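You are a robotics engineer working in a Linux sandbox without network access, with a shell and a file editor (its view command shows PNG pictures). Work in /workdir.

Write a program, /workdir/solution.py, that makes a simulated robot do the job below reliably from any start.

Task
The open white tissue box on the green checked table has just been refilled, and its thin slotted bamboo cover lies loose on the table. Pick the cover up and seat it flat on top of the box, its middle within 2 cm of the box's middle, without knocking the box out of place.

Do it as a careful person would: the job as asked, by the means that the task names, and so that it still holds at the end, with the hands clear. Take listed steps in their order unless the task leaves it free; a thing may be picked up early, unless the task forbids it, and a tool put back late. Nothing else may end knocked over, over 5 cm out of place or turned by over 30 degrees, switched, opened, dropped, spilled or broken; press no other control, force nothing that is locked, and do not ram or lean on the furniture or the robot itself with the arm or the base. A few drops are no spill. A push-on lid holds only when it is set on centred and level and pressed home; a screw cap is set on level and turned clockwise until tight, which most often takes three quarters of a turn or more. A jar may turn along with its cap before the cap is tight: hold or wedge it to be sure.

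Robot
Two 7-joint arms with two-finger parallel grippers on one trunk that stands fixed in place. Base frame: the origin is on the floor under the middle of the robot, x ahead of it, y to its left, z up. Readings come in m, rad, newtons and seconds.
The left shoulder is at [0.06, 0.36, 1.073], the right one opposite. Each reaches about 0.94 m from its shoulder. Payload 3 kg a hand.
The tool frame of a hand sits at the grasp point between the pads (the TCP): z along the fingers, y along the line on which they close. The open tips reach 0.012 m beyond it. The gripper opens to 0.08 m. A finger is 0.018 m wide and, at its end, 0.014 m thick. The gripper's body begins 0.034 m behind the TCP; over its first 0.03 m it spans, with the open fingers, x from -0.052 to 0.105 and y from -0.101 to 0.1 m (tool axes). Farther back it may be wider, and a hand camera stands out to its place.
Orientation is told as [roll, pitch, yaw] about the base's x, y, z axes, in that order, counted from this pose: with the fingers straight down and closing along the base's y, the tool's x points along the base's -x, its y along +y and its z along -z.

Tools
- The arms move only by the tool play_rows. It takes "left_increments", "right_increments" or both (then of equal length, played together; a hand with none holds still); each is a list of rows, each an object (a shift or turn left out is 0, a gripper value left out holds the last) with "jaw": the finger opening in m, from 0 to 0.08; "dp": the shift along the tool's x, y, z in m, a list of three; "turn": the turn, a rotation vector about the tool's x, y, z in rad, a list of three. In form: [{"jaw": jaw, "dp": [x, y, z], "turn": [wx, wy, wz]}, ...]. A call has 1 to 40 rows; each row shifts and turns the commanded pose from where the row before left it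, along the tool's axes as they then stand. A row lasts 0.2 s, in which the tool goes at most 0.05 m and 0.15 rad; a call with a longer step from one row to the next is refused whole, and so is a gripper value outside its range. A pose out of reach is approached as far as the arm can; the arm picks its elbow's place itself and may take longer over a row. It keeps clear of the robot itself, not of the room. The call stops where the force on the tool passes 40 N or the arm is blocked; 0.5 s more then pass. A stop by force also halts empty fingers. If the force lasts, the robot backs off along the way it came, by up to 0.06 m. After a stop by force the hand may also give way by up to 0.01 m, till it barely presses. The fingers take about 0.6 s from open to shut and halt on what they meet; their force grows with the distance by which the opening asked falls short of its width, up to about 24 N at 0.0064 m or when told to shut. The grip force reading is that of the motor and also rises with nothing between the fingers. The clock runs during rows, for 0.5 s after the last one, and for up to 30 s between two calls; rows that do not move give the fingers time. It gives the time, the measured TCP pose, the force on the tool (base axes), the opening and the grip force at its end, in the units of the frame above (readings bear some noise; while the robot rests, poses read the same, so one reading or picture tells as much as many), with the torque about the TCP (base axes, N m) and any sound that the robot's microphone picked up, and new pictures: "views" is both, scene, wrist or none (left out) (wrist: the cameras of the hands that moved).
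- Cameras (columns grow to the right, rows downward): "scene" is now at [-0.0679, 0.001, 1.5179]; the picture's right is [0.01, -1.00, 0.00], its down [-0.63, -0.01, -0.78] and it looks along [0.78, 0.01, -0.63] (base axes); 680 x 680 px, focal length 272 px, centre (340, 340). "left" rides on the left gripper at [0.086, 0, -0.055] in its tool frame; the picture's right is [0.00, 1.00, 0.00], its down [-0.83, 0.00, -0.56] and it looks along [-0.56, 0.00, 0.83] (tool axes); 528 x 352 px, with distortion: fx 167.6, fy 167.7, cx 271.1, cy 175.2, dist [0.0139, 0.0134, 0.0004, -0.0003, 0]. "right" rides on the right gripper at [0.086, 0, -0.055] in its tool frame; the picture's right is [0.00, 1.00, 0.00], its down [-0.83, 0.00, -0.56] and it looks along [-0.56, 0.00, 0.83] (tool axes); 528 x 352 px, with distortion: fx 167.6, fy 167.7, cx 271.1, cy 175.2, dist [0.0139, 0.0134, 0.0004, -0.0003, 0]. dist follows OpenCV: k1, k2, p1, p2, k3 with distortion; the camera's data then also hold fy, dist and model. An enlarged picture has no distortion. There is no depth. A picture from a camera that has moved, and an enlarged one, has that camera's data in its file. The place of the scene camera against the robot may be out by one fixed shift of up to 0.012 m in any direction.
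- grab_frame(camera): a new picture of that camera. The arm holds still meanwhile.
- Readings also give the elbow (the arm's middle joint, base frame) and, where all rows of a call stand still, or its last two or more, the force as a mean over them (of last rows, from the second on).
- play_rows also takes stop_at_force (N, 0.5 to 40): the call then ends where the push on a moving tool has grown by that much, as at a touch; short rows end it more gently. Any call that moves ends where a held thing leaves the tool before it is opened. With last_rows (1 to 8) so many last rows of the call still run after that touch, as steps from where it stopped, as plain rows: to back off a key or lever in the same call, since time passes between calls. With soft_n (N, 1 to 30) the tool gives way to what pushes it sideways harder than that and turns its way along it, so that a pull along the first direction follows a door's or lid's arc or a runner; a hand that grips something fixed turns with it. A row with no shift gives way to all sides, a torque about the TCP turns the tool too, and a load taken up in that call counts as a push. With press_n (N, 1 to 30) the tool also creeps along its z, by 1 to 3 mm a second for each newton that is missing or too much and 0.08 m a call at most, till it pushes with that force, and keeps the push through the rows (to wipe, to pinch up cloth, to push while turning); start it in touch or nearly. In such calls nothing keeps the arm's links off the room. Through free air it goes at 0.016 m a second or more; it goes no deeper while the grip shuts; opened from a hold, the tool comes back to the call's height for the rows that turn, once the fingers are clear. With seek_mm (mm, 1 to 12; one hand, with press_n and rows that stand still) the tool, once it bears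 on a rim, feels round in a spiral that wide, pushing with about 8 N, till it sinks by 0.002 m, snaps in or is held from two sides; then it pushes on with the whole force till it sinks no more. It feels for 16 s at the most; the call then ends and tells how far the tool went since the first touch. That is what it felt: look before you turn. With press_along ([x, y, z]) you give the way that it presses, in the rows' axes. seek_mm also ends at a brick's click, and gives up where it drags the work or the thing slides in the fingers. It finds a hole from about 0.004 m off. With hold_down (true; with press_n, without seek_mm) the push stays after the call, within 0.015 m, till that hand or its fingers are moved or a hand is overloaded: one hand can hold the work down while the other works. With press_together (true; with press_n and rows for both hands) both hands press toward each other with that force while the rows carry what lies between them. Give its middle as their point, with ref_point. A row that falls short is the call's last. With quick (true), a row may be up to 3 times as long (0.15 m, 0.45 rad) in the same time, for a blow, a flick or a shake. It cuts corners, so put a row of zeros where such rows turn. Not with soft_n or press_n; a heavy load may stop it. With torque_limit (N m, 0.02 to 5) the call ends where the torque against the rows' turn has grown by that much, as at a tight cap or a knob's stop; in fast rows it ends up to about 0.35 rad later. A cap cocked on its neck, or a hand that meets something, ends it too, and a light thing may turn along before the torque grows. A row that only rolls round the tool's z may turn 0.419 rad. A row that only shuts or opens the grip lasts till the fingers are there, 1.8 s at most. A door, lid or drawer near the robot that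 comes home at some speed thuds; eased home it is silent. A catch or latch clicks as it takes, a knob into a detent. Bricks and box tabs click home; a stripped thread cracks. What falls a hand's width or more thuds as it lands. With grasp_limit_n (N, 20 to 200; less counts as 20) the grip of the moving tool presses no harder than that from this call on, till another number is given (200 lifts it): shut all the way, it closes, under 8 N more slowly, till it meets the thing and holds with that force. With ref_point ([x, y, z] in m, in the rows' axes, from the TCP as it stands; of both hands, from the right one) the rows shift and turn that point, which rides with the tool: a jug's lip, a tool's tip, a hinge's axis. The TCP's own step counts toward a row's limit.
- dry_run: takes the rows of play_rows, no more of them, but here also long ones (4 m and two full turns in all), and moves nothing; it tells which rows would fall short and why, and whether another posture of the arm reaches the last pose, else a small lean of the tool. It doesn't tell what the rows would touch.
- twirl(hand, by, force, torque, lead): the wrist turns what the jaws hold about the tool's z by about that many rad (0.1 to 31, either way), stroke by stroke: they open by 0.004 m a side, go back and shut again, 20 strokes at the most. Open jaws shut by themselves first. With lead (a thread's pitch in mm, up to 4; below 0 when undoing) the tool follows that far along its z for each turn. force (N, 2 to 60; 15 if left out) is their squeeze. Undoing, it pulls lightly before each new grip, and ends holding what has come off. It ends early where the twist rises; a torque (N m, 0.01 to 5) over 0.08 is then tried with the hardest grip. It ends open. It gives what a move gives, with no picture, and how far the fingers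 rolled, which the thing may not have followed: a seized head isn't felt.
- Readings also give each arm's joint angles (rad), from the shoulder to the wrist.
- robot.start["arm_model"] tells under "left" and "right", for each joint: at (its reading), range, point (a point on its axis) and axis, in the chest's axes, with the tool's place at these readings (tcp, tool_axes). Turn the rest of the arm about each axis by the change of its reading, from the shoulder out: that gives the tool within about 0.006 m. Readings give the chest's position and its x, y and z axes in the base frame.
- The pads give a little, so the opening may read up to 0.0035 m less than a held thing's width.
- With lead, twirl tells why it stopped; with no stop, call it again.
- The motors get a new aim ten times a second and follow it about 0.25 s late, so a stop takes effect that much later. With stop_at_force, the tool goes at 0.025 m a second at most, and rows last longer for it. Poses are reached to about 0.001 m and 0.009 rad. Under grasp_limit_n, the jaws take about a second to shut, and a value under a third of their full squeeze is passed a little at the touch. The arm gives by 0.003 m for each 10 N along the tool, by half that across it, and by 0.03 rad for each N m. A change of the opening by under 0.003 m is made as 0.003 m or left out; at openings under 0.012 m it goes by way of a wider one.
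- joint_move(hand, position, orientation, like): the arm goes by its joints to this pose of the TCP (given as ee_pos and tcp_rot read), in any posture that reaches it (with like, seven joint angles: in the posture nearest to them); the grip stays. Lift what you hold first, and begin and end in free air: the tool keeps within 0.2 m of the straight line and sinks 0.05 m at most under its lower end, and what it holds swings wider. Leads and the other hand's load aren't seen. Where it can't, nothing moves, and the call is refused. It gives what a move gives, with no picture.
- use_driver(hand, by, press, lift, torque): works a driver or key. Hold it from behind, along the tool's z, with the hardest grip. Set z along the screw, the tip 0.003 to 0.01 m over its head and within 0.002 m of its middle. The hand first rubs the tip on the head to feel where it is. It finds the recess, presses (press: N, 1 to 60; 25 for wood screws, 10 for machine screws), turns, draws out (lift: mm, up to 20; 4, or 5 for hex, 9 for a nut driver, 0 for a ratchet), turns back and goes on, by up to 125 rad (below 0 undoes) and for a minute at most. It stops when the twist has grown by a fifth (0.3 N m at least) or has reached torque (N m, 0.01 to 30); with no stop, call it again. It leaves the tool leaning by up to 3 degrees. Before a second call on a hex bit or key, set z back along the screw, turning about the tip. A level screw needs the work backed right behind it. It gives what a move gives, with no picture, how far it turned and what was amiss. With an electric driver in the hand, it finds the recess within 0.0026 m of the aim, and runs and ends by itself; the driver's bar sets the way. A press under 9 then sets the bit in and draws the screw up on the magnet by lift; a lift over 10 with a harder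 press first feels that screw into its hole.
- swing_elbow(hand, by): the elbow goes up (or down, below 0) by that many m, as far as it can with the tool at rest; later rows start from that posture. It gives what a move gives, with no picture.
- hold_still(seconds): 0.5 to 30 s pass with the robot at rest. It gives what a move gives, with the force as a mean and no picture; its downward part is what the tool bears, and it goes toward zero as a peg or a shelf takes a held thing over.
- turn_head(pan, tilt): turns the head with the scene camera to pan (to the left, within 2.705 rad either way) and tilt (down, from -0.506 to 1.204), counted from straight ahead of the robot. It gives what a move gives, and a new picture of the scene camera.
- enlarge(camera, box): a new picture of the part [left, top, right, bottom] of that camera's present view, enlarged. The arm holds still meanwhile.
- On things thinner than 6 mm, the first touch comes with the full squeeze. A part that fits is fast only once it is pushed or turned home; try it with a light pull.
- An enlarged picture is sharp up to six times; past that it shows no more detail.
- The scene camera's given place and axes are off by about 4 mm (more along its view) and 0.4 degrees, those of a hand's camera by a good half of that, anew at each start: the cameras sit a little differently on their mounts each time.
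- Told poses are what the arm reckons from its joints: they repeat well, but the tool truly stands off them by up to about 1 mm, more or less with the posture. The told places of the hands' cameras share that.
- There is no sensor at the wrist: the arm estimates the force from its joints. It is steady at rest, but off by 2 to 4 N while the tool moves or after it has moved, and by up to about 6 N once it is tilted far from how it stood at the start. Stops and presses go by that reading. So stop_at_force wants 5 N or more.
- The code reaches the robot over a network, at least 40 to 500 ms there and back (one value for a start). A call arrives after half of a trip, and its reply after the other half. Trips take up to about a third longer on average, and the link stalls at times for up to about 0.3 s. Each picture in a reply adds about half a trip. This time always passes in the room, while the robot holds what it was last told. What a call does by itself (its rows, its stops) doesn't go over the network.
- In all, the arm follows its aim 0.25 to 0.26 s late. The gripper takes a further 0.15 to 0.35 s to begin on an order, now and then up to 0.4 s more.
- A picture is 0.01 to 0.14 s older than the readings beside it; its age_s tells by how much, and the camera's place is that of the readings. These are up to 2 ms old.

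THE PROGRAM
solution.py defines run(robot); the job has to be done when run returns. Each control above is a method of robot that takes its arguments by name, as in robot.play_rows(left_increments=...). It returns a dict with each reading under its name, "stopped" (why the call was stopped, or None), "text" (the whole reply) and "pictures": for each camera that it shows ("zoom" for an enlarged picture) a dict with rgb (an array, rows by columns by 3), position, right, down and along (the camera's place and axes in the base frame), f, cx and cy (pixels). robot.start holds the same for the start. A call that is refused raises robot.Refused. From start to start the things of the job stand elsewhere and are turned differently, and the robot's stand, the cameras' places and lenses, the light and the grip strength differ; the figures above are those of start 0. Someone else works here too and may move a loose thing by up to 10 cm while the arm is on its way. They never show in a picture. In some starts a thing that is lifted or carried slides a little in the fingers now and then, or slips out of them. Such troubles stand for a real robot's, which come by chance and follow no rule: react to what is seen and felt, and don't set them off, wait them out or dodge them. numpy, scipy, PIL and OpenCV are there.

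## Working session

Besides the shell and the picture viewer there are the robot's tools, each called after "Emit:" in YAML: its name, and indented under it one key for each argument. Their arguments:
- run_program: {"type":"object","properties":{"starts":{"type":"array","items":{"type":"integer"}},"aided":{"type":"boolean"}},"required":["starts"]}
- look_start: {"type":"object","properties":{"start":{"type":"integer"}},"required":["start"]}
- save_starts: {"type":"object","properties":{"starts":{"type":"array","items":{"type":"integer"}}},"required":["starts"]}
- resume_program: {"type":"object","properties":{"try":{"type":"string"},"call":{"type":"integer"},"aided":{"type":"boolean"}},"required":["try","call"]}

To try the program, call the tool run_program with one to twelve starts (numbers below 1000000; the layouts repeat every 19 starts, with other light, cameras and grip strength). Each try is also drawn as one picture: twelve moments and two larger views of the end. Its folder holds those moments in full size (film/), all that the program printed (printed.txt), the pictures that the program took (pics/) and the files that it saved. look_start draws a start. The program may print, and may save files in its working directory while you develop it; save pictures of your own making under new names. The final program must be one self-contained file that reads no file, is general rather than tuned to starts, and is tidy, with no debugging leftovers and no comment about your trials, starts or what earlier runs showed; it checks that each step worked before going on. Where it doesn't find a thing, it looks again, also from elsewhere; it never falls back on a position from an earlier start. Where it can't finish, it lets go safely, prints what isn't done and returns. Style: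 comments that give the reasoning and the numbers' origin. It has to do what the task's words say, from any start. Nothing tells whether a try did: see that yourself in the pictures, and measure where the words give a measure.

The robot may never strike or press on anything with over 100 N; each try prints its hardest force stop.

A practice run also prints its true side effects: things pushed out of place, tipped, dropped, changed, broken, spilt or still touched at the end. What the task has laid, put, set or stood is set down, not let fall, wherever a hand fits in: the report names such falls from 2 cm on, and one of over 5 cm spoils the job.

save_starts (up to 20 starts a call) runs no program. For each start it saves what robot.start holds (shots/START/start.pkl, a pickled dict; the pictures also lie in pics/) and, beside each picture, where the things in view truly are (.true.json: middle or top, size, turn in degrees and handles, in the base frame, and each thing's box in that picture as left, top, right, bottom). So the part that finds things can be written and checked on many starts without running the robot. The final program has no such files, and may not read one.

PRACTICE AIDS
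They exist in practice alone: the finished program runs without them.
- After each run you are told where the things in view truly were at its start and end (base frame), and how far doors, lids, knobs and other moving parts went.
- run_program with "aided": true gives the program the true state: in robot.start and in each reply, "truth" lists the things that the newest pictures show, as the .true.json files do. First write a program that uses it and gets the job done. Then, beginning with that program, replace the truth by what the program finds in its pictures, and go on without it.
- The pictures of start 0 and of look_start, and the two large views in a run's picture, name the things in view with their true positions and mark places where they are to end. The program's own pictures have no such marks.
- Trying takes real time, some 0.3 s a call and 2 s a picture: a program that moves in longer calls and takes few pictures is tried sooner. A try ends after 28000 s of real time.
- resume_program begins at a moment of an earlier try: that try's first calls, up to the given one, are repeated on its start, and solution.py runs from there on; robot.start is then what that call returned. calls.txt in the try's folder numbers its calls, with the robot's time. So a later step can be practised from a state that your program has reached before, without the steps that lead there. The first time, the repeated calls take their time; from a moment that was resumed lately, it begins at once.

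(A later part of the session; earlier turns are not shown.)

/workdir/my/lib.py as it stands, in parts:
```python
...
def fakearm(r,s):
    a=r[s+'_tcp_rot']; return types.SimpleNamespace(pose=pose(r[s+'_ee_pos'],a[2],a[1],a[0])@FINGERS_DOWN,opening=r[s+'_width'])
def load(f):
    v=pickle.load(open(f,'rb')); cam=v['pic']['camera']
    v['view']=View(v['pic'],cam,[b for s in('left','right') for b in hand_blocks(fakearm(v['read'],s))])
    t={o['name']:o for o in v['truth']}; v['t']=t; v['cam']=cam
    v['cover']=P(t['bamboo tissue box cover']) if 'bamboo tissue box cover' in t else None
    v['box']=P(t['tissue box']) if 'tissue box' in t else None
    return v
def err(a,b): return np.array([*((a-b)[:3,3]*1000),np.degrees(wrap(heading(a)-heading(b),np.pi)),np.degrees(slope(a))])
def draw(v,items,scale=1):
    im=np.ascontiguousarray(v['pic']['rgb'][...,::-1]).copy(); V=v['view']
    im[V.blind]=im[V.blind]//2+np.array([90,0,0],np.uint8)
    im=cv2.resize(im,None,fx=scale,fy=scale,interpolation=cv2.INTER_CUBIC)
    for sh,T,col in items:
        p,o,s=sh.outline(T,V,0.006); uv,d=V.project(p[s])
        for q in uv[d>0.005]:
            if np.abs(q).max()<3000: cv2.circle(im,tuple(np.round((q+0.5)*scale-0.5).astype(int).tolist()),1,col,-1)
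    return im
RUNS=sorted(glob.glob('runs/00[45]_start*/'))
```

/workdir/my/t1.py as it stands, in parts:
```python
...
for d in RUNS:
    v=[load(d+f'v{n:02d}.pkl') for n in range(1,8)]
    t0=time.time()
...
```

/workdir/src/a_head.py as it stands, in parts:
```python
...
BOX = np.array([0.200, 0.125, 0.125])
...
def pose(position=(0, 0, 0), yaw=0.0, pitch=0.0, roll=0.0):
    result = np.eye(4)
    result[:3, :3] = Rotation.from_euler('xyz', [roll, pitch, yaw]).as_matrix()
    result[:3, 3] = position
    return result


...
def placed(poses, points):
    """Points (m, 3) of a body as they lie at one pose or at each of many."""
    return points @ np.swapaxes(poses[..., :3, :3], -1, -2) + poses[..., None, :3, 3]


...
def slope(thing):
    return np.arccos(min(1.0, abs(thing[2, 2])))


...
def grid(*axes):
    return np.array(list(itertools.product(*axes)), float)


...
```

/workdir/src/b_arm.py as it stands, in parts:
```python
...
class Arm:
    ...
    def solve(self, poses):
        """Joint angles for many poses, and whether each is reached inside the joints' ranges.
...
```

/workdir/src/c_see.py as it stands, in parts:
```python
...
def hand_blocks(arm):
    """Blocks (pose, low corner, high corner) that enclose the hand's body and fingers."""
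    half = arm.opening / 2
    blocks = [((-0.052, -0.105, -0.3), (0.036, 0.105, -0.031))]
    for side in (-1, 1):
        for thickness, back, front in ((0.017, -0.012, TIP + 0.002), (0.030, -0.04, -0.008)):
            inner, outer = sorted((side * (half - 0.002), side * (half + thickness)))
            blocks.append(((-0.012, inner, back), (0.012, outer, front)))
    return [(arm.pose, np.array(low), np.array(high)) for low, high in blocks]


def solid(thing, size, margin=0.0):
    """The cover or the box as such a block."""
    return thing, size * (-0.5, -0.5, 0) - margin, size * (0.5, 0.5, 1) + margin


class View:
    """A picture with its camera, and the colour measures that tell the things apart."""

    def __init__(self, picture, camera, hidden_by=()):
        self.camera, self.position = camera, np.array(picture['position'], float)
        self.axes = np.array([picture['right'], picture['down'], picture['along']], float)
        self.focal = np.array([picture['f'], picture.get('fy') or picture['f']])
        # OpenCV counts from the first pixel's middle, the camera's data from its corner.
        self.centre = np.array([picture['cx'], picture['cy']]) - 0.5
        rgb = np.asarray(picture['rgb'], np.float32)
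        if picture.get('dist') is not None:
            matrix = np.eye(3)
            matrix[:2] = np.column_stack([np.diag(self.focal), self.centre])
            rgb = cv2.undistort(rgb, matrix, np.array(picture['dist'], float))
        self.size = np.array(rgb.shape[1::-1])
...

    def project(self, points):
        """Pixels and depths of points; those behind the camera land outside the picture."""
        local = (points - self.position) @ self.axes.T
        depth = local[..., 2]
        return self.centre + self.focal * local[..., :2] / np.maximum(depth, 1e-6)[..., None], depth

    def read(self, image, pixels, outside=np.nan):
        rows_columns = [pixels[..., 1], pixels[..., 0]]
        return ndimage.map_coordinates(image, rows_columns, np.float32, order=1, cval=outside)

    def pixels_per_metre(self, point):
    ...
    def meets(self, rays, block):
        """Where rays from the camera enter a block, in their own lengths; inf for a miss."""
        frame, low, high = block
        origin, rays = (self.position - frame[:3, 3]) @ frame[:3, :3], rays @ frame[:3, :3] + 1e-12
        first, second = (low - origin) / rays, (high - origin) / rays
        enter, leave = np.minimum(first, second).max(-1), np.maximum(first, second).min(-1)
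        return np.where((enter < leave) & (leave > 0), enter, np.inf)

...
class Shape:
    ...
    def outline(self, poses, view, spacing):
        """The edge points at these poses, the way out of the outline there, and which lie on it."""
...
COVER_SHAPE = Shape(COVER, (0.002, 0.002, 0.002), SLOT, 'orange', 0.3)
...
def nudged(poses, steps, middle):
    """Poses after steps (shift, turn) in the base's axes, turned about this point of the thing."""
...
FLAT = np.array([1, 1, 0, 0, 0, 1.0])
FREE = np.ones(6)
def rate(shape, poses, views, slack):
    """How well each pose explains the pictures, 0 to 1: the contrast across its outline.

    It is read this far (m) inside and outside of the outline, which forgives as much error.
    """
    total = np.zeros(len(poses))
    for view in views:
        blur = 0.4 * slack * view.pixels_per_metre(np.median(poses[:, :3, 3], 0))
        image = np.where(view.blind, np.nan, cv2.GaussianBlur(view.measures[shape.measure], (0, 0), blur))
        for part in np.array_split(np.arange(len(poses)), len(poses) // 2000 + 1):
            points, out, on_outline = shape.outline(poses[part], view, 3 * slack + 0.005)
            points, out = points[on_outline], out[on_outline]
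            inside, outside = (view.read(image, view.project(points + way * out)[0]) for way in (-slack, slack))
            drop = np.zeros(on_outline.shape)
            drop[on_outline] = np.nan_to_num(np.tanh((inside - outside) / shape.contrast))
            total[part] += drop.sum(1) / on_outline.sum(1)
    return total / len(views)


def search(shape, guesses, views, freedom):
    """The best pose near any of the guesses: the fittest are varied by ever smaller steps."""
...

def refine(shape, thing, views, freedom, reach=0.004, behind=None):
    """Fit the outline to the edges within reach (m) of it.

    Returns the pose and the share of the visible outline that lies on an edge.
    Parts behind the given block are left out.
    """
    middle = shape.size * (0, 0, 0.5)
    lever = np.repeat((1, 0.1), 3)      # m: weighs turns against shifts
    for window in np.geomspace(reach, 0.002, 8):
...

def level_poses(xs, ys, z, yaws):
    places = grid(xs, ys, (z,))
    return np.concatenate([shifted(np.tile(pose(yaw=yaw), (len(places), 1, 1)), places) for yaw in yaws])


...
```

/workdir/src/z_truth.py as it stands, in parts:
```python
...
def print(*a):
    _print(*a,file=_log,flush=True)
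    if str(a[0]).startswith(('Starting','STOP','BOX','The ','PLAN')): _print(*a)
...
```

```bash
cd /workdir && ls runs/005_start18 runs/005_start18/film runs/006_start18 && cat runs/005_start18/log.txt | cut -c1-260 && cat src/z_exp.py
```

```text
runs/005_start18:
calls.txt
film
film.png
log.txt
pics
printed.txt
solution.py
v01.pkl
v02.pkl
v03.pkl
v04.pkl
v05.pkl
v06.pkl
v07.pkl
v08.pkl
v09.pkl
v10.pkl
v11.pkl
v12.pkl
v13.pkl
v14.pkl
v15.pkl
v16.pkl
v17.pkl
v18.pkl
v19.pkl
v20.pkl

runs/005_start18/film:
00_0s.png
01_4s.png
02_10s.png
03_17s.png
04_23s.png
05_27s.png
06_35s.png
07_35s.png
08_41s.png
09_50s.png
10_50s.png
11_54s.png

runs/006_start18:
calls.txt
film
film.png
log.txt
pics
printed.txt
solution.py
v01.pkl
v02.pkl
v03.pkl
v04.pkl
   1 survey scene scene [('cover', [0.714, 0.19, 0.754], -45.0, 0), ('e box', [0.868, -0.051, 0.812], -45.0, 0)]
   2 survey scene zoom [('cover', [0.714, 0.19, 0.754], -45.0, 0), ('e box', [0.868, -0.051, 0.812], -45.0, 0)]
   3 survey left left [('cover', [0.714, 0.19, 0.754], -45.0, 0), ('e box', [0.868, -0.051, 0.812], -45.0, 0)]
   4 survey left zoom [('cover', [0.714, 0.19, 0.754], -45.0, 0), ('e box', [0.868, -0.051, 0.812], -45.0, 0)]
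   5 survey left left [('cover', [0.714, 0.19, 0.754], -45.0, 0), ('e box', [0.868, -0.051, 0.812], -45.0, 0)]
PLAN left 3.9 tip [0.03  0.038] lean -20 off [-0.005 -0.   ]
   6 pick left left [('cover', [0.714, 0.19, 0.754], -45.0, 0), ('e box', [0.868, -0.051, 0.812], -45.0, 0)]
   7 pick left left [('cover', [0.714, 0.19, 0.754], -45.0, 0), ('e box', [0.868, -0.051, 0.812], -45.0, 0)]
touch True [0.0003 0.0002 0.0003]
opening 0.0488
   8 pick left left [('cover', [0.714, 0.19, 0.754], -45.0, 0), ('e box', [0.868, -0.051, 0.812], -45.0, 0)]
   9 check_grip left left [('cover', [0.715, 0.189, 0.774], -45.0, 0), ('e box', [0.868, -0.051, 0.812], -45.0, 0)]
   10 place scene scene [('cover', [0.71, 0.19, 0.964], -45.0, 0), ('e box', [0.868, -0.051, 0.812], -45.0, 0)]
   11 place scene scene [('cover', [0.863, -0.047, 0.906], 135.0, 4), ('e box', [0.868, -0.051, 0.812], -45.0, 0)]
   12 place scene zoom [('cover', [0.863, -0.047, 0.906], 135.0, 4), ('e box', [0.868, -0.051, 0.812], -45.0, 0)]
   13 check_grip left left [('cover', [0.863, -0.047, 0.906], 135.0, 4), ('e box', [0.868, -0.051, 0.812], -45.0, 0)]
set down True [ 0.0012 -0.0004 -0.0021]
   14 place left left [('cover', [0.866, -0.047, 0.879], 135.0, 0), ('e box', [0.868, -0.051, 0.812], -45.0, 0)]
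   15 place left left [('cover', [0.866, -0.048, 0.879], 135.0, 0), ('e box', [0.868, -0.051, 0.812], -45.0, 0)]
   16 survey scene scene [('cover', [0.866, -0.048, 0.879], 135.0, 0), ('e box', [0.868, -0.051, 0.812], -45.0, 0)]
   17 survey scene zoom [('cover', [0.866, -0.048, 0.879], 135.0, 0), ('e box', [0.868, -0.051, 0.812], -45.0, 0)]
   18 survey left left [('cover', [0.866, -0.048, 0.879], 135.0, 0), ('e box', [0.868, -0.051, 0.812], -45.0, 0)]
   19 survey left zoom [('cover', [0.866, -0.048, 0.879], 135.0, 0), ('e box', [0.868, -0.051, 0.812], -45.0, 0)]
   20 survey left left [('cover', [0.866, -0.048, 0.879], 135.0, 0), ('e box', [0.868, -0.051, 0.812], -45.0, 0)]
The cover is seated on the box.

def rel(arm,r):
    c=[o for o in r['truth'] if 'bamboo' in o['name']][0]
    l=(np.array(c['centre'])-arm.pose[:3,3])@arm.pose[:3,:3]*1000
    return f"t={r['time_s']} {l.round(1)} tilt {c['tilt']} z={c['centre'][2]} w={arm.opening} F={r[arm.side+'_grip_force']}"
class Job2(Job):
    def survey(self):
        for a in self.arms: self.park(a)
        self.eyes.grab('scene'); self.box=self.eyes.find_box(0); self.cover=self.eyes.find_cover(0); self.clutter=self.eyes.clutter()
    def place(self,grip,seat):
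        arm=self.arm
        def say(t): _print(t,rel(arm,self.robot.last))
        say('shut')
        arm.move(raised(arm.pose, 0.02), step=0.01); say('lift')
        over = raised(seat @ grip, HOVER); height = over[2, 3] + 0.055
        arm.move(arm.within_reach(raised(arm.pose, height - arm.pose[2, 3])), step=0.025); say('high')
        path=arm.path([arm.within_reach(raised(over, 0.055)), over],0.0125)
        for i in range(3,len(path),4):
            arm.move(path[i],step=0.0125); say(f'seg {i}/{len(path)}')
        raise SystemError
def run(robot):
    try: Job2(Spy(robot)).run()
    except SystemError: pass
```

View /workdir/start0/pics/000_scene.png

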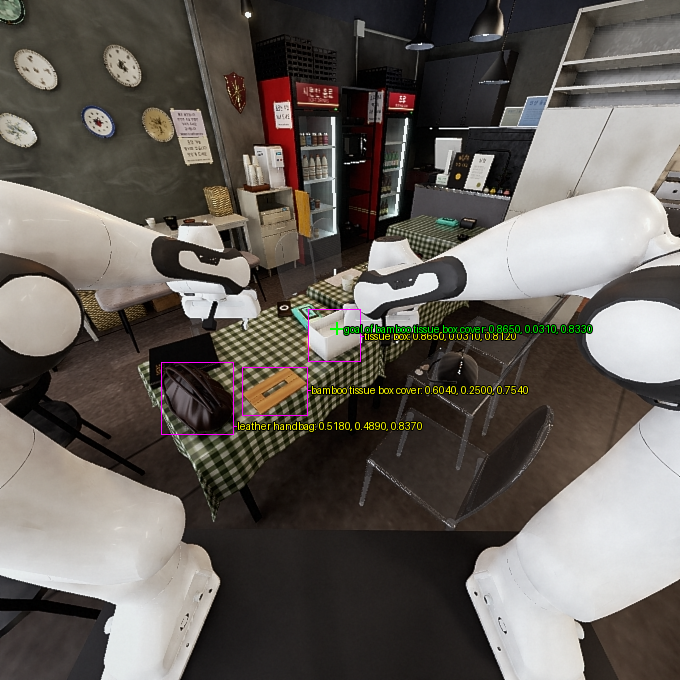

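```bash
cd /workdir && cat > my/t2.py <<'EOF'
exec(open('my/lib.py').read())
d=sys.argv[1]
ims=[]
for k in map(int,sys.argv[2:]):
    v=load(d+f'/v{k:02d}.pkl')
    c,q=refine(COVER_SHAPE,v['cover'],[v['view']],FLAT,0.01,behind=solid(v['box'],BOX))
    print(k,err(c,v['cover']),q)
    ims.append(draw(v,[(COVER_SHAPE,v['cover'],(0,255,0)),(COVER_SHAPE,c,(255,0,255))],2))
ims+= [np.zeros_like(ims[0])]*(len(ims)%2)
cv2.imwrite('my/a.png',np.vstack([np.hstack(ims[i:i+2]) for i in range(0,len(ims),2)]))
EOF
python3 my/t2.py runs/005_start18 5 6 7 8
```

```text
5 [-4.6 -0.6  0.   0.1  0. ] 0.8801369863013698
6 [-5.1  1.5  0.   0.9  0. ] 0.6828358208955224
7 [-5.6 -0.1  0.   1.8  0. ] 0.609375
8 [-6.4  0.2  0.  -3.8  0. ] 0.4430379746835443
```

View /workdir/my/a.png

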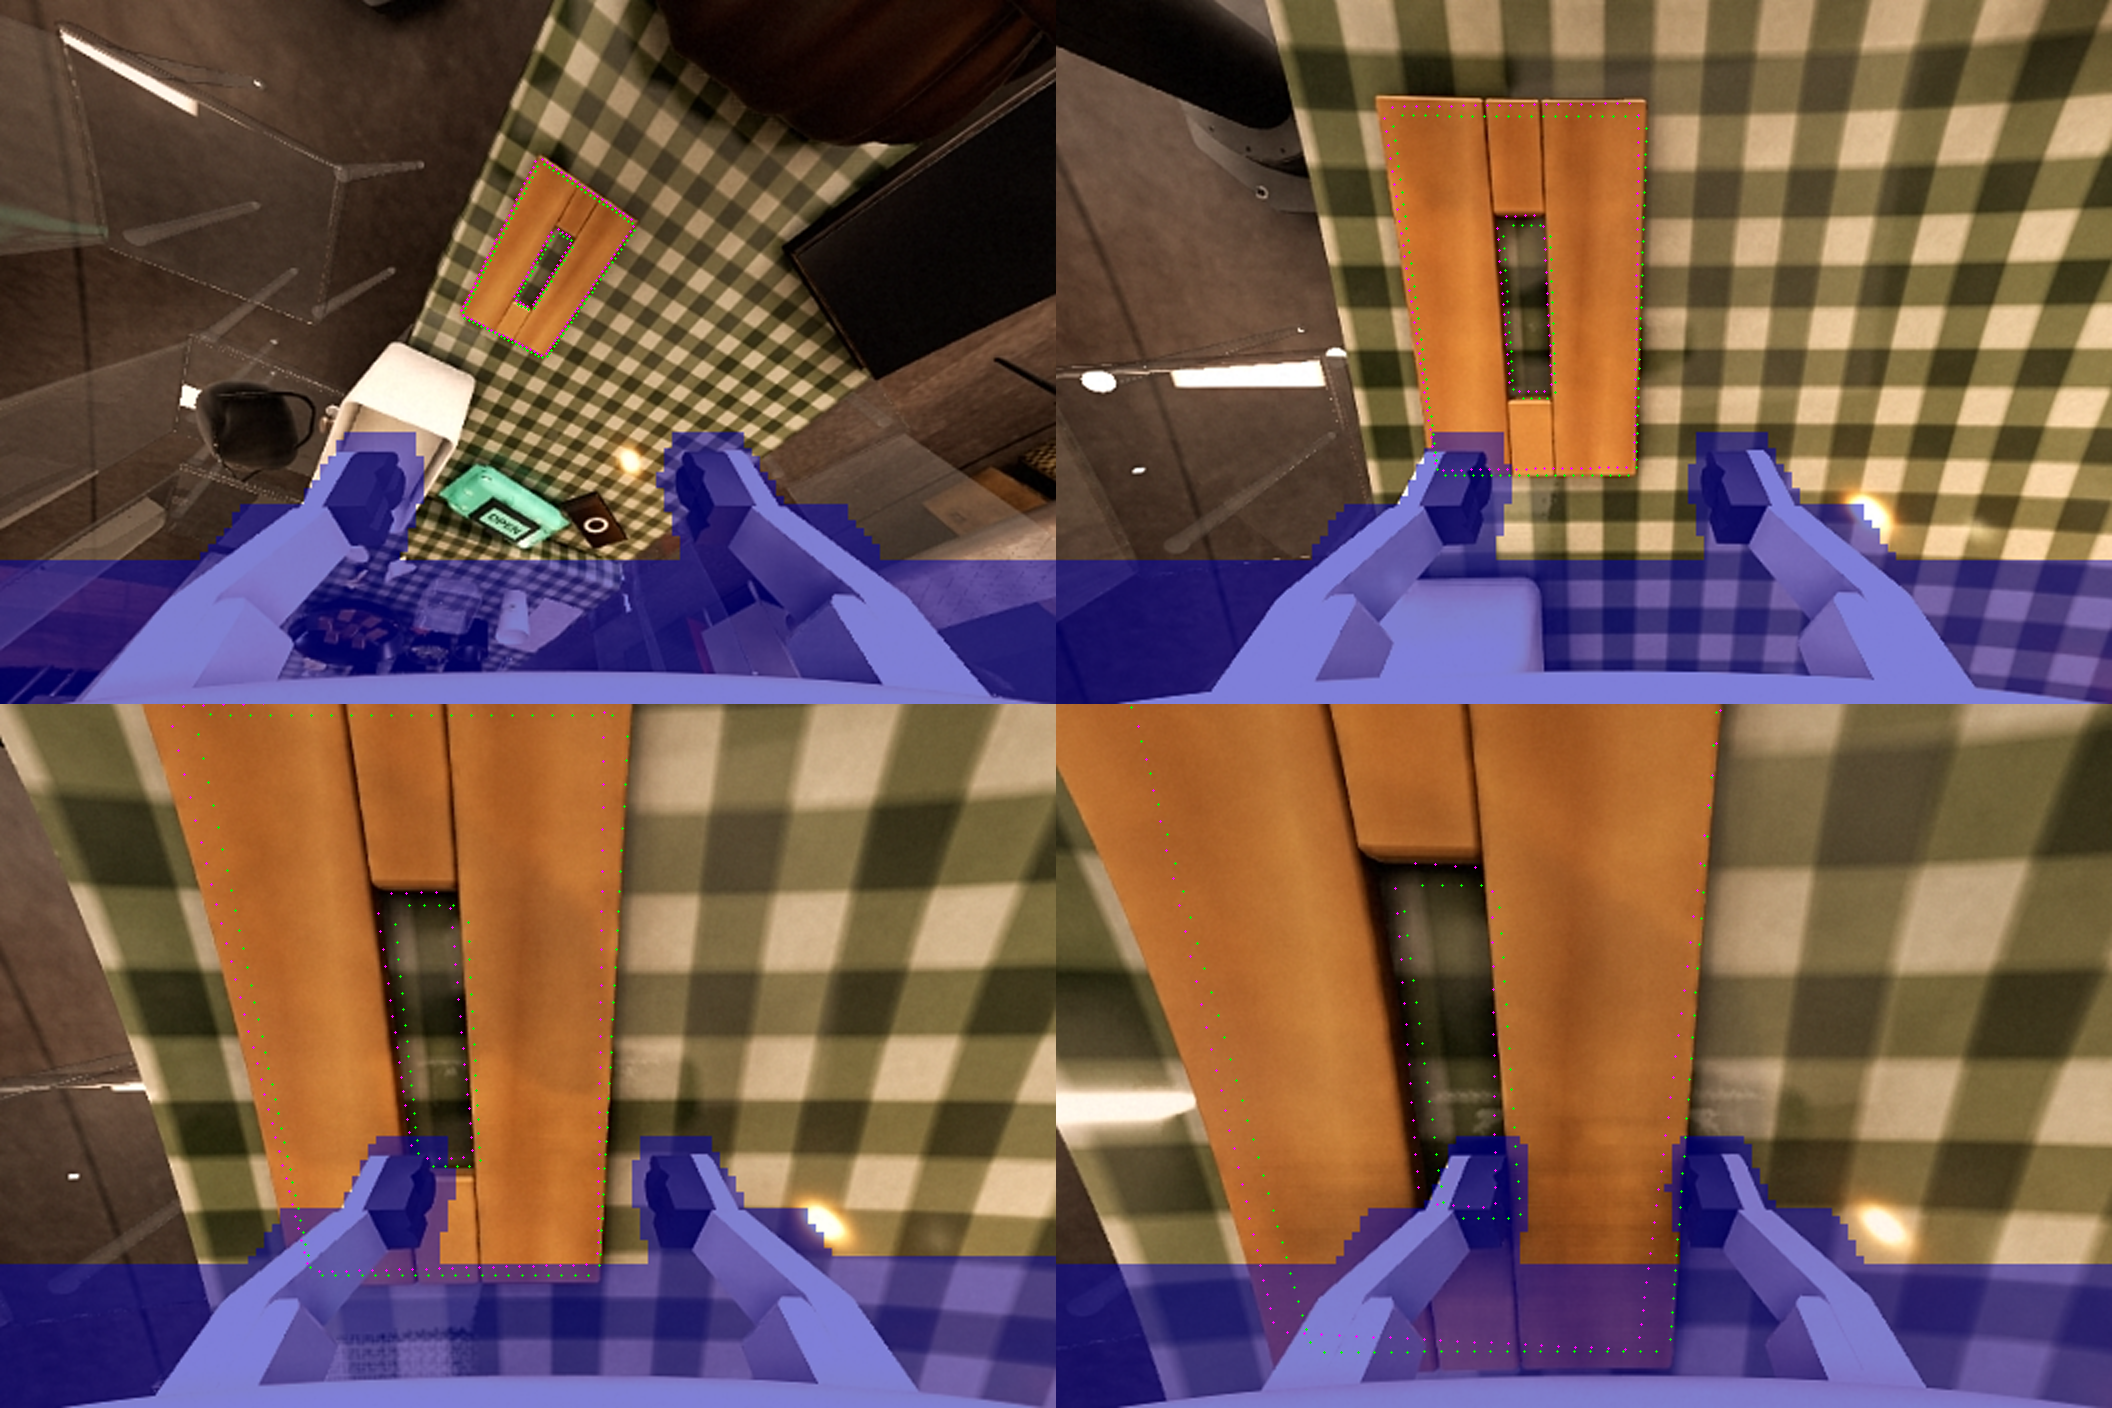

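```bash
cd /workdir && cat > my/t3.py <<'EOF'
exec(open('my/lib.py').read())
def edges(shape,thing,view,window,behind=None):
    points, out, shown = shape.outline(thing, view, 0.003)
    if behind is not None:
        shown &= view.meets(points - window * out - view.position, behind) > 0.98
    points, out = points[shown], out[shown]
    pixel = np.maximum(view.project(points)[1], 0.01) / view.focal[0]
    step = np.maximum(pixel, 0.0003)[:, None]
    ways = np.maximum(window, 2.5 * step) * np.linspace(-1, 1, 33)
    image = np.where(view.blind, np.nan, view.measures[shape.measure])
    inside, outside = (view.read(image, view.project(points[:, None] + way[..., None] * out[:, None])[0])
                       for way in (ways - 1.5 * step, ways + 1.5 * step))
    drop = (inside - outside) / shape.contrast
    seen = np.isfinite(drop[:, 12:21]).all(1)
    drop = np.nan_to_num(drop)
    best = np.argmax(drop * (1 - 0.4 * np.linspace(-1, 1, 33) ** 2), axis=1)[:, None]
    peak = np.take_along_axis(drop, best, 1)
    crest = np.maximum(drop - 0.7 * peak, 0) * (np.abs(ways - np.take_along_axis(ways, best, 1)) < 2 * step)
    gap = (crest * ways).sum(1) / (crest.sum(1) + 1e-9)
    strength = np.clip(2 * peak[:, 0] - 0.4, 0, 1)
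    return points[seen],out[seen],gap[seen],strength[seen],pixel[seen]
for d in RUNS:
  for cam in ('left','scene'):
    vs=[load(d+f'v{n:02d}.pkl') for n in range(1,8)]
    vs=[v for v in vs if v['cam']==cam]
    nom=[(v['view'].position.copy(),v['view'].axes.copy()) for v in vs]
    m=np.zeros(6); sig=np.repeat((0.005,0.006),3)*(1 if cam=='left' else 2)
    for w in np.geomspace(0.015,0.002,10):
        J=[];G=[];W=[];H=[];lab=[]
        for i,(v,(p,a)) in enumerate(zip(vs,nom)):
            V=v['view']; V.position=p+m[:3]@a; V.axes=a@Rotation.from_rotvec(m[3:]@a).as_matrix().T
            for sh,T,b in((COVER_SHAPE,v['cover'],None if v['box'] is None else solid(v['box'],BOX)),(BOX_SHAPE,v['box'],None)):
                if T is None or (sh is BOX_SHAPE and i>1): continue
                pt,out,gap,st,px=edges(sh,T,V,w,b)
                J.append(-np.hstack([out@a.T,np.cross(pt-V.position,out)@a.T]));G.append(gap);W.append(st/(0.0005+px)**2/30)
                H.append(((st>.3)&(np.abs(gap)<.001+px)).mean() if len(gap) else 0); lab.append(np.median(gap[st>.3])*1000 if (st>.3).any() else 0)
        J,G,W=map(np.concatenate,(J,G,W)); s=np.zeros(6)
        for _ in range(5):
            t=W/(1+((G-J@s)/(0.3*w))**2)
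            s=np.linalg.solve((J.T*t)@J+np.diag(1/sig**2),(J.T*t)@G-m/sig**2)
        m+=s
    print(d[5:-1].ljust(12),cam.ljust(5),m[:3]*1000,np.degrees(m[3:])*10,(np.array(H)*100).astype(int),np.array(lab))
EOF
python3 my/t3.py | sort -k2,2 -s
```

```text
004_start1   left  [-0.  -0.4 -0.4] [ 0.9  1.3  0.4] [  92   90    0   94   93   94  100] [ 1.   0.2  0.   0.   0.9  0.4  0.6]
004_start2   left  [ 2.1  2.3 -0.5] [ 0.5  0.7 -0.4] [   0  100    0  100   85  100  100] [ 0.   0.7  0.   0.   1.5  0.4  0.2]
004_start4   left  [ 1.   0.4  0.1] [ 0.2  1.3 -0.3] [  86   96   95  100   92   94   96] [ 1.   0.7  0.4  0.1  1.1  0.7 -0.1]
005_start3   left  [-1.6  2.7  2.4] [-1.2 -0.1 -0. ] [  76  100    0  100   72   95   96] [ 1.4  0.9  0.   0.5  1.6  0.6 -0. ]
005_start7   left  [-0.6 -0.4 -0.6] [ 0.3 -1.1 -0.2] [  87  100   96  100   85   97   95] [ 0.6  0.6  0.4  0.1  1.6  0.4 -0.1]
005_start8   left  [-1.6  2.  -1.6] [ 1.3  1.7 -0.5] [  94  100  100  100   85   98   94] [ 1.2  0.6  0.7  0.   1.7  0.6 -0.1]
004_start1   scene [ 0.3 -2.6  0.3] [ 0.5  0.4  0.5] [ 71  87  93  85] [ 2.5 -0.2  0.3 -0. ]
004_start2   scene [-0.   1.1  1.2] [-0.3 -1.2 -1.1] [ 96  94  94  96] [-0.3  1.1  0.2 -0.2]
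004_start4   scene [ 5.8  0.9 -0.4] [-1.3  4.8 -1.3] [ 56  87  97  92] [ 3.5  0.4  0.1 -0. ]
005_start3   scene [ 5.6 -2.2  0.6] [ 1.8  5.5 -1.4] [ 77  91  96  91] [ 1.2  0.2  0.5 -0. ]
005_start7   scene [-4.8 -4.9 -1.9] [ 1.8 -0.7 -0.7] [ 76  91  98  95] [ 2.   0.3  0.6 -0.2]
005_start8   scene [ 3.4  0.6 -2.6] [-1.1  4.4  0.5] [ 85  81  98  89] [ 1.   0.4  0.5 -0.2]
005_start11  left  [ 1.8 -0.  -3.3] [ 0.1  0.5  0.3] [  85  100   96  100   69   96   98] [ 1.4  1.   0.7  0.4  2.7  0.3 -0.2]
005_start12  left  [ 1.3 -0.9 -1.6] [-3.4  0.9 -1. ] [  82   96  100   99   75   89   83] [ 1.2  0.7  0.3  0.2  1.1 -0.4 -0. ]
005_start14  left  [ 3.4 -0.3  1.7] [ 0.1  0.5 -1.8] [  89  100  100  100   96   99   94] [ 0.6  0.2 -0.1 -0.   1.1  0.4 -0.1]
005_start16  left  [ 1.2  0.3  4. ] [-0.3  0.7  0. ] [  85   93  100   96   86   99  100] [ 1.6  0.4  1.1  0.1  1.9  0.6  0.2]
005_start18  left  [ 0.7  1.4  6.3] [-2.   0.9  0.3] [  91  100  100  100   90  100   98] [ 1.   0.2  0.1  0.1  1.2  0.6  0.3]
005_start19  left  [ 1.1  2.3  2.1] [-0.2  1.  -0.9] [   0  100    0  100   78   95   91] [ 0.   0.4  0.  -0.   1.7  0.1  0.2]
005_start21  left  [ 0.6  1.1  3.4] [ 1.7 -0.8 -0.8] [   0  100    0  100   86   97   97] [ 0.   0.7  0.   0.4  1.8  0.7  0.3]
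005_start11  scene [-1.  -0.  -2.6] [ 0.6 -0.5  0.5] [ 82  88  86  96] [ 0.2  0.8  0.2 -0.3]
005_start12  scene [-0.2  1.5 -2.7] [ 0.  -1.4  1.4] [ 79  95  99  96] [ 0.9  0.3  0.2 -0.3]
005_start14  scene [-1.6  1.6 -2.2] [-1.4 -2.8 -2.1] [  90   98   98  100] [ 1.5  0.1  0.3 -0.2]
005_start16  scene [ 1.5 -1.2  1.3] [ 1.4  2.3 -0.4] [ 72  90  90  83] [ 2.3 -0.1  0.4  0.1]
005_start18  scene [ 2.4 -2.5  2.7] [ 2.2  1.   0.2] [ 83  89  96  95] [ 1.2  0.4  0.2 -0. ]
005_start19  scene [-2.1 -1.1  3.5] [ 0.4 -2.5 -0.1] [ 81  84  99  87] [ 1.7  0.3  0.7 -0.2]
005_start21  scene [ 4.3  0.3 -0.2] [-0.2  3.8  1.2] [ 92  92  95  99] [ 1.2  0.8  0.3  0.1]
```

```bash
cd /workdir && cp src/c_see.py my/c_see_v1.py && python3 - <<'EOF'
s=open('src/c_see.py').read()
s=s.replace("blocks = [((-0.052, -0.105, -0.3), (0.036, 0.105, -0.031))]","blocks = [((-0.052, -0.105, -0.3), (0.033, 0.105, -0.04))]")
s=s.replace('''class View:
    """A picture with its camera, and the colour measures that tell the things apart."""

    def __init__(self, picture, camera, hidden_by=()):
        self.camera, self.position = camera, np.array(picture['position'], float)
        self.axes = np.array([picture['right'], picture['down'], picture['along']], float)
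''','''class Camera:
    """A camera and how far it sits off its told place: a shift and a turn in its own axes."""

    def __init__(self, name):
        self.name, self.mount = name, np.zeros(6)


# What a hand's camera is off by: a good 2 mm, more along its view, and 0.2 degrees.
MOUNT_SPREAD = np.array([0.0016, 0.0016, 0.0035, 0.0025, 0.0025, 0.0025])


class View:
    """A picture with its camera, and the colour measures that tell the things apart."""

    def __init__(self, picture, camera, hidden_by=()):
        self.camera = camera
        self.told_position = np.array(picture['position'], float)
        self.told_axes = np.array([picture['right'], picture['down'], picture['along']], float)
''')
s=s.replace('''    def project(self, points):''','''    @property
    def position(self):
        return self.told_position + self.camera.mount[:3] @ self.told_axes

    @property
    def axes(self):
        return Rotation.from_rotvec(self.camera.mount[3:]).as_matrix().T @ self.told_axes

    def project(self, points):''')
a=s.index('def refine('); b=s.index('def level_poses')
s=s[:a]+'''def find_edges(shape, thing, view, window, behind):
    """For each visible point of the outline, the strongest edge within the window (m) of it.

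    Returns the points, the ways out of the outline, the gaps to the edges,
    their strengths (0 to 1) and the size of a pixel there.
    """
    points, out, shown = shape.outline(thing, view, 0.003)
    for block in behind:
        shown &= view.meets(points - window * out - view.position, block) > 0.98
    points, out = points[shown], out[shown]
    pixel = np.maximum(view.project(points)[1], 0.01) / view.focal[0]
    # The drop is read over three pixels or a millimetre, whichever is more.
    step = np.maximum(pixel, 0.0003)[:, None]
    parts = np.linspace(-1, 1, 33)
    ways = np.maximum(window, 2.5 * step) * parts
    image = np.where(view.blind, np.nan, view.measures[shape.measure])
    inside, outside = (view.read(image, points[:, None] + way[..., None] * out[:, None])
                       for way in (ways - 1.5 * step, ways + 1.5 * step))
    drop = (inside - outside) / shape.contrast
    seen = np.isfinite(drop[:, np.abs(parts) < 0.3]).all(1)
    drop = np.nan_to_num(drop)
    best = np.argmax(drop * (1 - 0.4 * parts ** 2), axis=1)[:, None]
    peak, way = np.take_along_axis(drop, best, 1), np.take_along_axis(ways, best, 1)
    crest = np.maximum(drop - 0.7 * peak, 0) * (np.abs(ways - way) < 2 * step)
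    # Blur lets a bright thing spill over its outline by about a third of a pixel.
    gap = (crest * ways).sum(1) / (crest.sum(1) + 1e-9) - pixel / 3
    strength = np.clip(2 * peak[:, 0] - 0.4, 0, 1)
    return [values[seen] for values in (points, out, gap, strength, pixel)]


def refine(shape, thing, views, freedom, behind=(), learn=False):
    """Fit the outline to the edges near it, leaving out what is behind the given blocks.

    Returns the pose and the share of the visible outline that lies on an edge.
    With learn, the mount of the views' camera is fitted too: a thing of known
    size on a known level tells how far off the camera is.
    """
    camera = views[0].camera
    middle = shape.size * (0, 0, 0.5)
    spread = np.concatenate([freedom * np.repeat((0.01, 0.1), 3), learn * MOUNT_SPREAD])
    for window in np.geomspace(0.006, 0.002, 8):
        found = []
        for view in views:
            points, out, *rest = find_edges(shape, thing, view, window, behind)
            rates = [out, np.cross(points - placed(thing, middle[None]), out),
                     -out @ view.axes.T, np.cross(out, points - view.position) @ view.axes.T]
            found.append([np.hstack(rates) * spread] + rest)
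        rates, gaps, strength, pixel = map(np.concatenate, zip(*found))
        if strength.sum() < 20:
            return thing, 0.0
        # Neighbouring points err alike, so about 30 of them count as one reading.
        weights = strength / (0.0003 + pixel / 2) ** 2 / 30
        pull = np.concatenate([np.zeros(6), -camera.mount / MOUNT_SPREAD * learn])
        step = np.zeros(12)
        for _ in range(5):
            trusted = rates.T * weights / (1 + ((gaps - rates @ step) / (0.3 * window)) ** 2)
            step = np.linalg.solve(trusted @ rates + np.eye(12), trusted @ gaps + pull)
        thing = nudged(thing, (step * spread)[:6], middle)
        camera.mount = camera.mount + (step * spread)[6:]
    return thing, np.mean((strength > 0.3) & (np.abs(gaps) < 0.001 + pixel))


'''+s[b:]
s=s.replace('''    def read(self, image, pixels, outside=np.nan):
        rows_columns = [pixels[..., 1], pixels[..., 0]]
        return ndimage.map_coordinates(image, rows_columns, np.float32, order=1, cval=outside)
''','''    def read(self, image, points, outside=np.nan):
        """The image's values where these points appear."""
        columns, rows = np.moveaxis(self.project(points)[0], -1, 0)
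        return ndimage.map_coordinates(image, [rows, columns], np.float32, order=1, cval=outside)
''')
s=s.replace("view.read(image, view.project(points + way * out)[0])","view.read(image, points + way * out)")
open('src/c_see.py','w').write(s)
s=open('my/lib.py').read()
s=s.replace("def load(f):","def load(f,cams=None):").replace("View(v['pic'],cam,","View(v['pic'],Camera(cam) if cams is None else cams.setdefault(cam,Camera(cam)),")
s=s.replace("im=np.ascontiguousarray(v['pic']['rgb'][...,::-1]).copy(); V=v['view']","im=np.ascontiguousarray(v['pic']['rgb'][...,::-1]).copy(); V=v['view']\n    if v['pic'].get('dist') is not None: im=cv2.undistort(im,np.array([[V.focal[0],0,V.centre[0]],[0,V.focal[1],V.centre[1]],[0,0,1]]),np.array(v['pic']['dist'],float))")
open('my/lib.py','w').write(s)
EOF
cat > my/t4.py <<'EOF'
exec(open('my/lib.py').read())
import os
for d in RUNS:
    cams={}; fs=sorted(glob.glob(d+'v*.pkl')); print(d)
    grip=None
    for f in fs:
        v=load(f,cams); V=v['view']
        if v['cam']=='scene' or v['cover'] is None: continue
        arm=fakearm(v['read'],v['cam'])
        if v['who']=='pick' and arm.opening>0.055:
            g=nudged(v['cover'],np.array([.004,-.004,0,0,0,.03]),np.zeros(3))
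            c,q=refine(COVER_SHAPE,g,[V],FLAT,[solid(v['box'],BOX)] if v['box'] is not None else [],learn=True)
            e=err(c,v['cover']); print('  ',f[-6:-4],'hover',e[[0,1,3]],'tool y %.1f'%(e[:3]@arm.pose[:3,1]),'%.2f'%q,V.camera.mount[:3]*1000)
            last=c
        elif v['who']=='pick':
            grip=np.linalg.inv(last)@arm.pose
        elif v['who']=='check_grip':
            g=arm.pose@np.linalg.inv(grip)
            t0=time.time()
            c=search(COVER_SHAPE,g[None],[V],FREE); c,q=refine(COVER_SHAPE,c,[V],FREE)
            o=v['t']['bamboo tissue box cover']
            mid=lambda T:(placed(T,np.array([[0,0,.004]]))[0]-o['centre'])*1000
            print('  ',f[-6:-4],'held: guess',mid(g),'fit',mid(c),'yaw %.1f'%err(c,v['cover'])[3],'tilt %.1f / %s'%(np.degrees(slope(c)),o['tilt']),'%.2f'%q,'%.1fs'%(time.time()-t0))
            grip=np.linalg.inv(c)@arm.pose
EOF
python3 my/t4.py
```

```text
runs/004_start1/
   06 hover [ 1.4 -0.8  0.2] tool y 0.4 1.00 [-0.   0.  -0.9]
   07 hover [ 0.2 -0.  -0.2] tool y 0.1 0.98 [ 0.   0.  -0.4]
   13 hover [ 0.3 -0.5 -0.2] tool y -0.2 1.00 [-0.   0.  -0.9]
   14 hover [ 0.1 -0.6 -0.1] tool y -0.3 1.00 [-0.   0.  -0.8]
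   16 held: guess [-0.1 -0.4 -0.1] fit [-4.8  5.  -0.2] yaw 0.2 tilt 0.3 / 0 0.94 0.1s
   20 held: guess [ 5.6  5.1  0.7] fit [ 0.2  0.  -0.2] yaw 0.4 tilt 0.8 / 0 0.99 0.1s
runs/004_start2/
   06 hover [-0.  -3.1  0.2] tool y -2.2 0.98 [-0.   0.  -0.6]
   07 hover [ 0.4 -4.2 -0.4] tool y -3.3 0.98 [ 0.   0.  -1.9]
   13 hover [ 0.5 -1.8 -0.3] tool y -1.7 0.96 [ 0.  -0.3  1.1]
   14 hover [ 0.4 -1.2 -0.3] tool y -1.2 0.93 [ 0.  -0.5  1.7]
   21 hover [ 0.7 -1.3 -0.3] tool y -1.4 0.96 [ 0.  -0.4  1.3]
   22 hover [ 0.2 -1.  -0.1] tool y -0.9 0.93 [ 0.  -0.5  1.8]
   24 held: guess [-0.2 -0.  -0. ] fit [-0.5  0.2  0.1] yaw -0.4 tilt 1.0 / 1 0.89 0.1s
   28 held: guess [-0.8 -0.9  7. ] fit [ 1.1  3.5 -0.6] yaw -1.1 tilt 1.4 / 2 0.85 0.1s
runs/004_start4/
   06 hover [-0.9 -0.8 -0.2] tool y -1.2 0.98 [ 0.  -0.1  0.6]
   07 hover [-1.4 -0.6 -0.2] tool y -1.4 0.96 [-0.   0.2 -0.9]
   09 held: guess [-1.2 -0.9 -0.4] fit [-3.2 -1.7  2.1] yaw -0.2 tilt 3.4 / 0 0.89 0.1s
   13 held: guess [-3.4 -1.9  4.4] fit [-2.3 -0.7  0.2] yaw -0.1 tilt 2.2 / 2 0.79 0.1s
runs/005_start11/
   06 hover [ 2.9 -1.5  0.1] tool y -3.1 0.98 [ 0.   0.5 -2.9]
   07 hover [ 2.8 -1.5  0.3] tool y -3.0 0.99 [-0.   0.7 -4. ]
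   13 hover [-0.1 -2.6  0.2] tool y -1.9 1.00 [ 0.   0.4 -1.6]
   14 hover [-0.4 -1.8  0.2] tool y -1.5 0.98 [ 0.   0.9 -3.7]
   16 held: guess [ 0.2 -0.8  0. ] fit [ 0.4 -1.2 -0.4] yaw 0.4 tilt 0.5 / 0 0.95 0.1s
   23 hover [ 2.4 -1.2  0.3] tool y -2.5 0.97 [-0.   0.4 -2.8]
   24 hover [ 2.2 -1.2  0.3] tool y -2.4 0.96 [ 0.   0.5 -3.4]
   26 held: guess [ 2.5 -1.6  0.4] fit [ 2.2 -2.5  0.8] yaw 0.2 tilt 0.8 / 0 0.92 0.2s
   30 held: guess [ 2.2 -1.7  5.8] fit [ 2.4 -0.6 -0.8] yaw 0.2 tilt 1.1 / 1 0.94 0.1s
runs/005_start12/
   06 hover [-1.4 -1.4 -0.5] tool y 0.0 0.89 [-0.   0.3 -1. ]
   07 hover [-1.5 -0.9 -0.5] tool y -0.4 0.84 [-0.   0.3 -1.1]
   09 held: guess [-1.8 -0.6 -0. ] fit [-4.7 -1.1 -1.2] yaw -0.4 tilt 1.9 / 0 0.81 0.1s
   13 held: guess [ 1.  -3.8  8.3] fit [29.4 -5.   0.4] yaw -3.6 tilt 14.7 / 6 0.55 0.1s
runs/005_start14/
   06 hover [-2.8 -2.2 -0.3] tool y -3.5 1.00 [-0.  -0.3  0.9]
   07 hover [-3.2 -2.7 -0.4] tool y -4.1 0.94 [-0.  -0.2  0.8]
   09 held: guess [-3.7 -3.6 -0.6] fit [-3.7 -2.4 -0.2] yaw -0.1 tilt 0.7 / 0 0.81 0.1s
   15 hover [-1.7 -1.9 -0.3] tool y -2.5 0.99 [-0.  -0.5  1.8]
   16 hover [-2.4 -2.1 -0.6] tool y -3.2 0.94 [ 0.  -0.3  1.1]
   18 held: guess [-3.3 -3.2  0. ] fit [-3.4 -2.8 -0. ] yaw 0.1 tilt 0.6 / 0 0.83 0.1s
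   22 held: guess [-0.3 -2.4  1.3] fit [ 1.1 -2.2  0.2] yaw -0.6 tilt 1.6 / 2 0.78 0.1s
runs/005_start16/
   06 hover [-1.  -0.4 -0.2] tool y -1.0 1.00 [ 0.  -0.2  2.9]
   07 hover [-1.7 -0.3 -0.1] tool y -1.4 1.00 [-0.  -0.2  3.2]
   09 held: guess [-1.9 -0.1  0.3] fit [-2.9 -0.9 -1.6] yaw -0.8 tilt 3.1 / 0 0.86 0.1s
   13 held: guess [-0.6  2.4 -2. ] fit [-0.   2.2 -1. ] yaw -0.0 tilt 1.2 / 0 0.94 0.1s
runs/005_start18/
   06 hover [-2.3  0.5  0.4] tool y -1.2 1.00 [-0.  -0.2  4.5]
   07 hover [ 2.7 -3.8  0.4] tool y -0.8 0.85 [-0.  -0.3  5.7]
   09 held: guess [ 2.1 -3.4 -0. ] fit [-2.5  0.7  0.2] yaw 0.0 tilt 0.6 / 0 0.98 0.1s
   13 held: guess [ 2.5 -0.2  2.6] fit [ 1.9 -0.5  0.9] yaw -0.6 tilt 3.2 / 4 0.98 0.1s
runs/005_start19/
   06 hover [ 4.7 -2.7 -0.4] tool y -1.4 0.96 [-0.   0.3 -1. ]
   07 hover [ 3.3 -1.6 -0.3] tool y -1.2 0.91 [ 0.   0.1 -0.4]
   09 held: guess [ 3.3 -0.5 -0.2] fit [  4.8  12.7 -14.4] yaw -5.0 tilt 8.3 / 0 0.54 0.1s
   13 held: guess [ -5.6 -12.1 -13.6] fit [-1.8  1.9 -0.7] yaw -0.5 tilt 0.6 / 0 0.82 0.1s
runs/005_start21/
   06 hover [ 0.1 -1.   0.1] tool y -0.8 1.00 [-0.  -0.   2.8]
   07 hover [ 0.  -1.2 -0.1] tool y -0.9 0.97 [-0.  -0.   2.7]
   13 hover [ 2.5 -2.4  0.1] tool y -3.5 0.88 [ 0.  0. -0.]
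   14 hover [ 0.8 -0.8  0.2] tool y -1.2 0.94 [-0.   0.1 -0.3]
   16 held: guess [ 0.4 -0.4 -0.2] fit [ 1.8 -0.9 -1.3] yaw -0.2 tilt 0.6 / 0 0.88 0.1s
   22 hover [ 1.9 -2.7  0.6] tool y -3.3 0.95 [ 0.   0.4 -1.5]
   23 hover [ 2.  -2.5  0.7] tool y -3.2 0.92 [ 0.   0.1 -0.2]
   30 hover [ 1.3 -1.8  0.5] tool y -2.2 0.96 [-0.   0.4 -1.6]
   31 hover [ 1.2 -1.5  0.5] tool y -1.9 0.91 [ 0.   0.1 -0.5]
   33 held: guess [ 0.7 -1.4  0.4] fit [ 1.9 -0.2 -1.2] yaw -0.3 tilt 1.1 / 0 0.88 0.1s
   37 held: guess [ 1.6 -0.4  3.3] fit [ 3.7  3.4 -2.6] yaw -1.0 tilt 2.1 / 2 0.85 0.1s
runs/005_start3/
   06 hover [-1.8  4.1  0.2] tool y 1.6 0.96 [ 0.   0.2 -0.7]
   07 hover [-1.7  4.5  0.2] tool y 2.0 0.97 [ 0.   0.3 -1.2]
   09 held: guess [-2.   4.4 -0. ] fit [-1.   4.6 -0.1] yaw 0.2 tilt 0.7 / 1 0.96 0.1s
   13 held: guess [-1.8  4.1  5.7] fit [-2.2  5.1  0.4] yaw 0.4 tilt 2.2 / 2 0.97 0.1s
runs/005_start7/
   06 hover [ 1.2  0.1  0.1] tool y 0.9 1.00 [-0.   0.1 -0.3]
   07 hover [ 0.7  0.   0. ] tool y 0.5 0.98 [-0.   0.2 -1.1]
   09 held: guess [ 1.3 -0.2 -0.4] fit [ 1.6 -0.4  0.3] yaw 0.2 tilt 0.6 / 0 0.90 0.1s
   13 held: guess [ 1.4  0.1  4.8] fit [ 1.1 -0.5 -0. ] yaw 0.1 tilt 3.2 / 3 0.92 0.1s
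runs/005_start8/
   06 hover [ 0.1  1.8  0.2] tool y 1.4 1.00 [-0.   0.3 -2.1]
   07 hover [-0.5  2.7 -0.1] tool y 1.6 0.94 [ 0.   0.6 -3.7]
   14 hover [ 0.2  1.4  0.3] tool y 1.1 1.00 [ 0.   0.4 -2.2]
   15 hover [-0.7  2.7  0.1] tool y 1.4 0.98 [ 0.   0.6 -3.6]
   17 held: guess [-1.1  2.3  0.3] fit [-0.6  1.7  0. ] yaw 0.3 tilt 0.3 / 0 0.98 0.1s
   21 held: guess [ 0.2  2.3  3.1] fit [-0.2  3.  -0.8] yaw 0.4 tilt 0.7 / 1 0.98 0.1s
```

```bash
cd /workdir && cat > my/t5.py <<'EOF'
exec(open('my/lib.py').read())
xs,ys=np.arange(0.2,1.3,0.005),np.arange(-0.4,0.9,0.005)
cells=grid(xs,ys,(0.75,)).reshape(len(xs),len(ys),3)
rows=[]
for d in RUNS[int(sys.argv[1]):int(sys.argv[2])]:
    ims=[]
    for k in (1,3,5):
        v=load(d+f'v{k:02d}.pkl'); V=v['view']
        rgb=v['pic']['rgb'].astype(np.float32)
        if k!=5: pass
        o=np.stack([V.read(rgb[...,c],cells,0) for c in (2,1,0)],-1)
        g=V.read(np.where(V.blind,np.nan,V.measures['green']),cells)
        g=ndimage.uniform_filter(np.nan_to_num(g,nan=-0.3),3)
        ims+=[o[::-1,::-1],cv2.applyColorMap(np.clip(128+g*400,0,255).astype(np.uint8),cv2.COLORMAP_TURBO)[::-1,::-1]]
    rows.append(np.hstack(ims))
cv2.imwrite('my/a.png',np.vstack(rows))
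EOF
python3 my/t5.py 0 7
```

```text
[ WARN:0@1.077] global loadsave.cpp:1063 imwrite_ Unsupported depth image for selected encoder is fallbacked to CV_8U.
```

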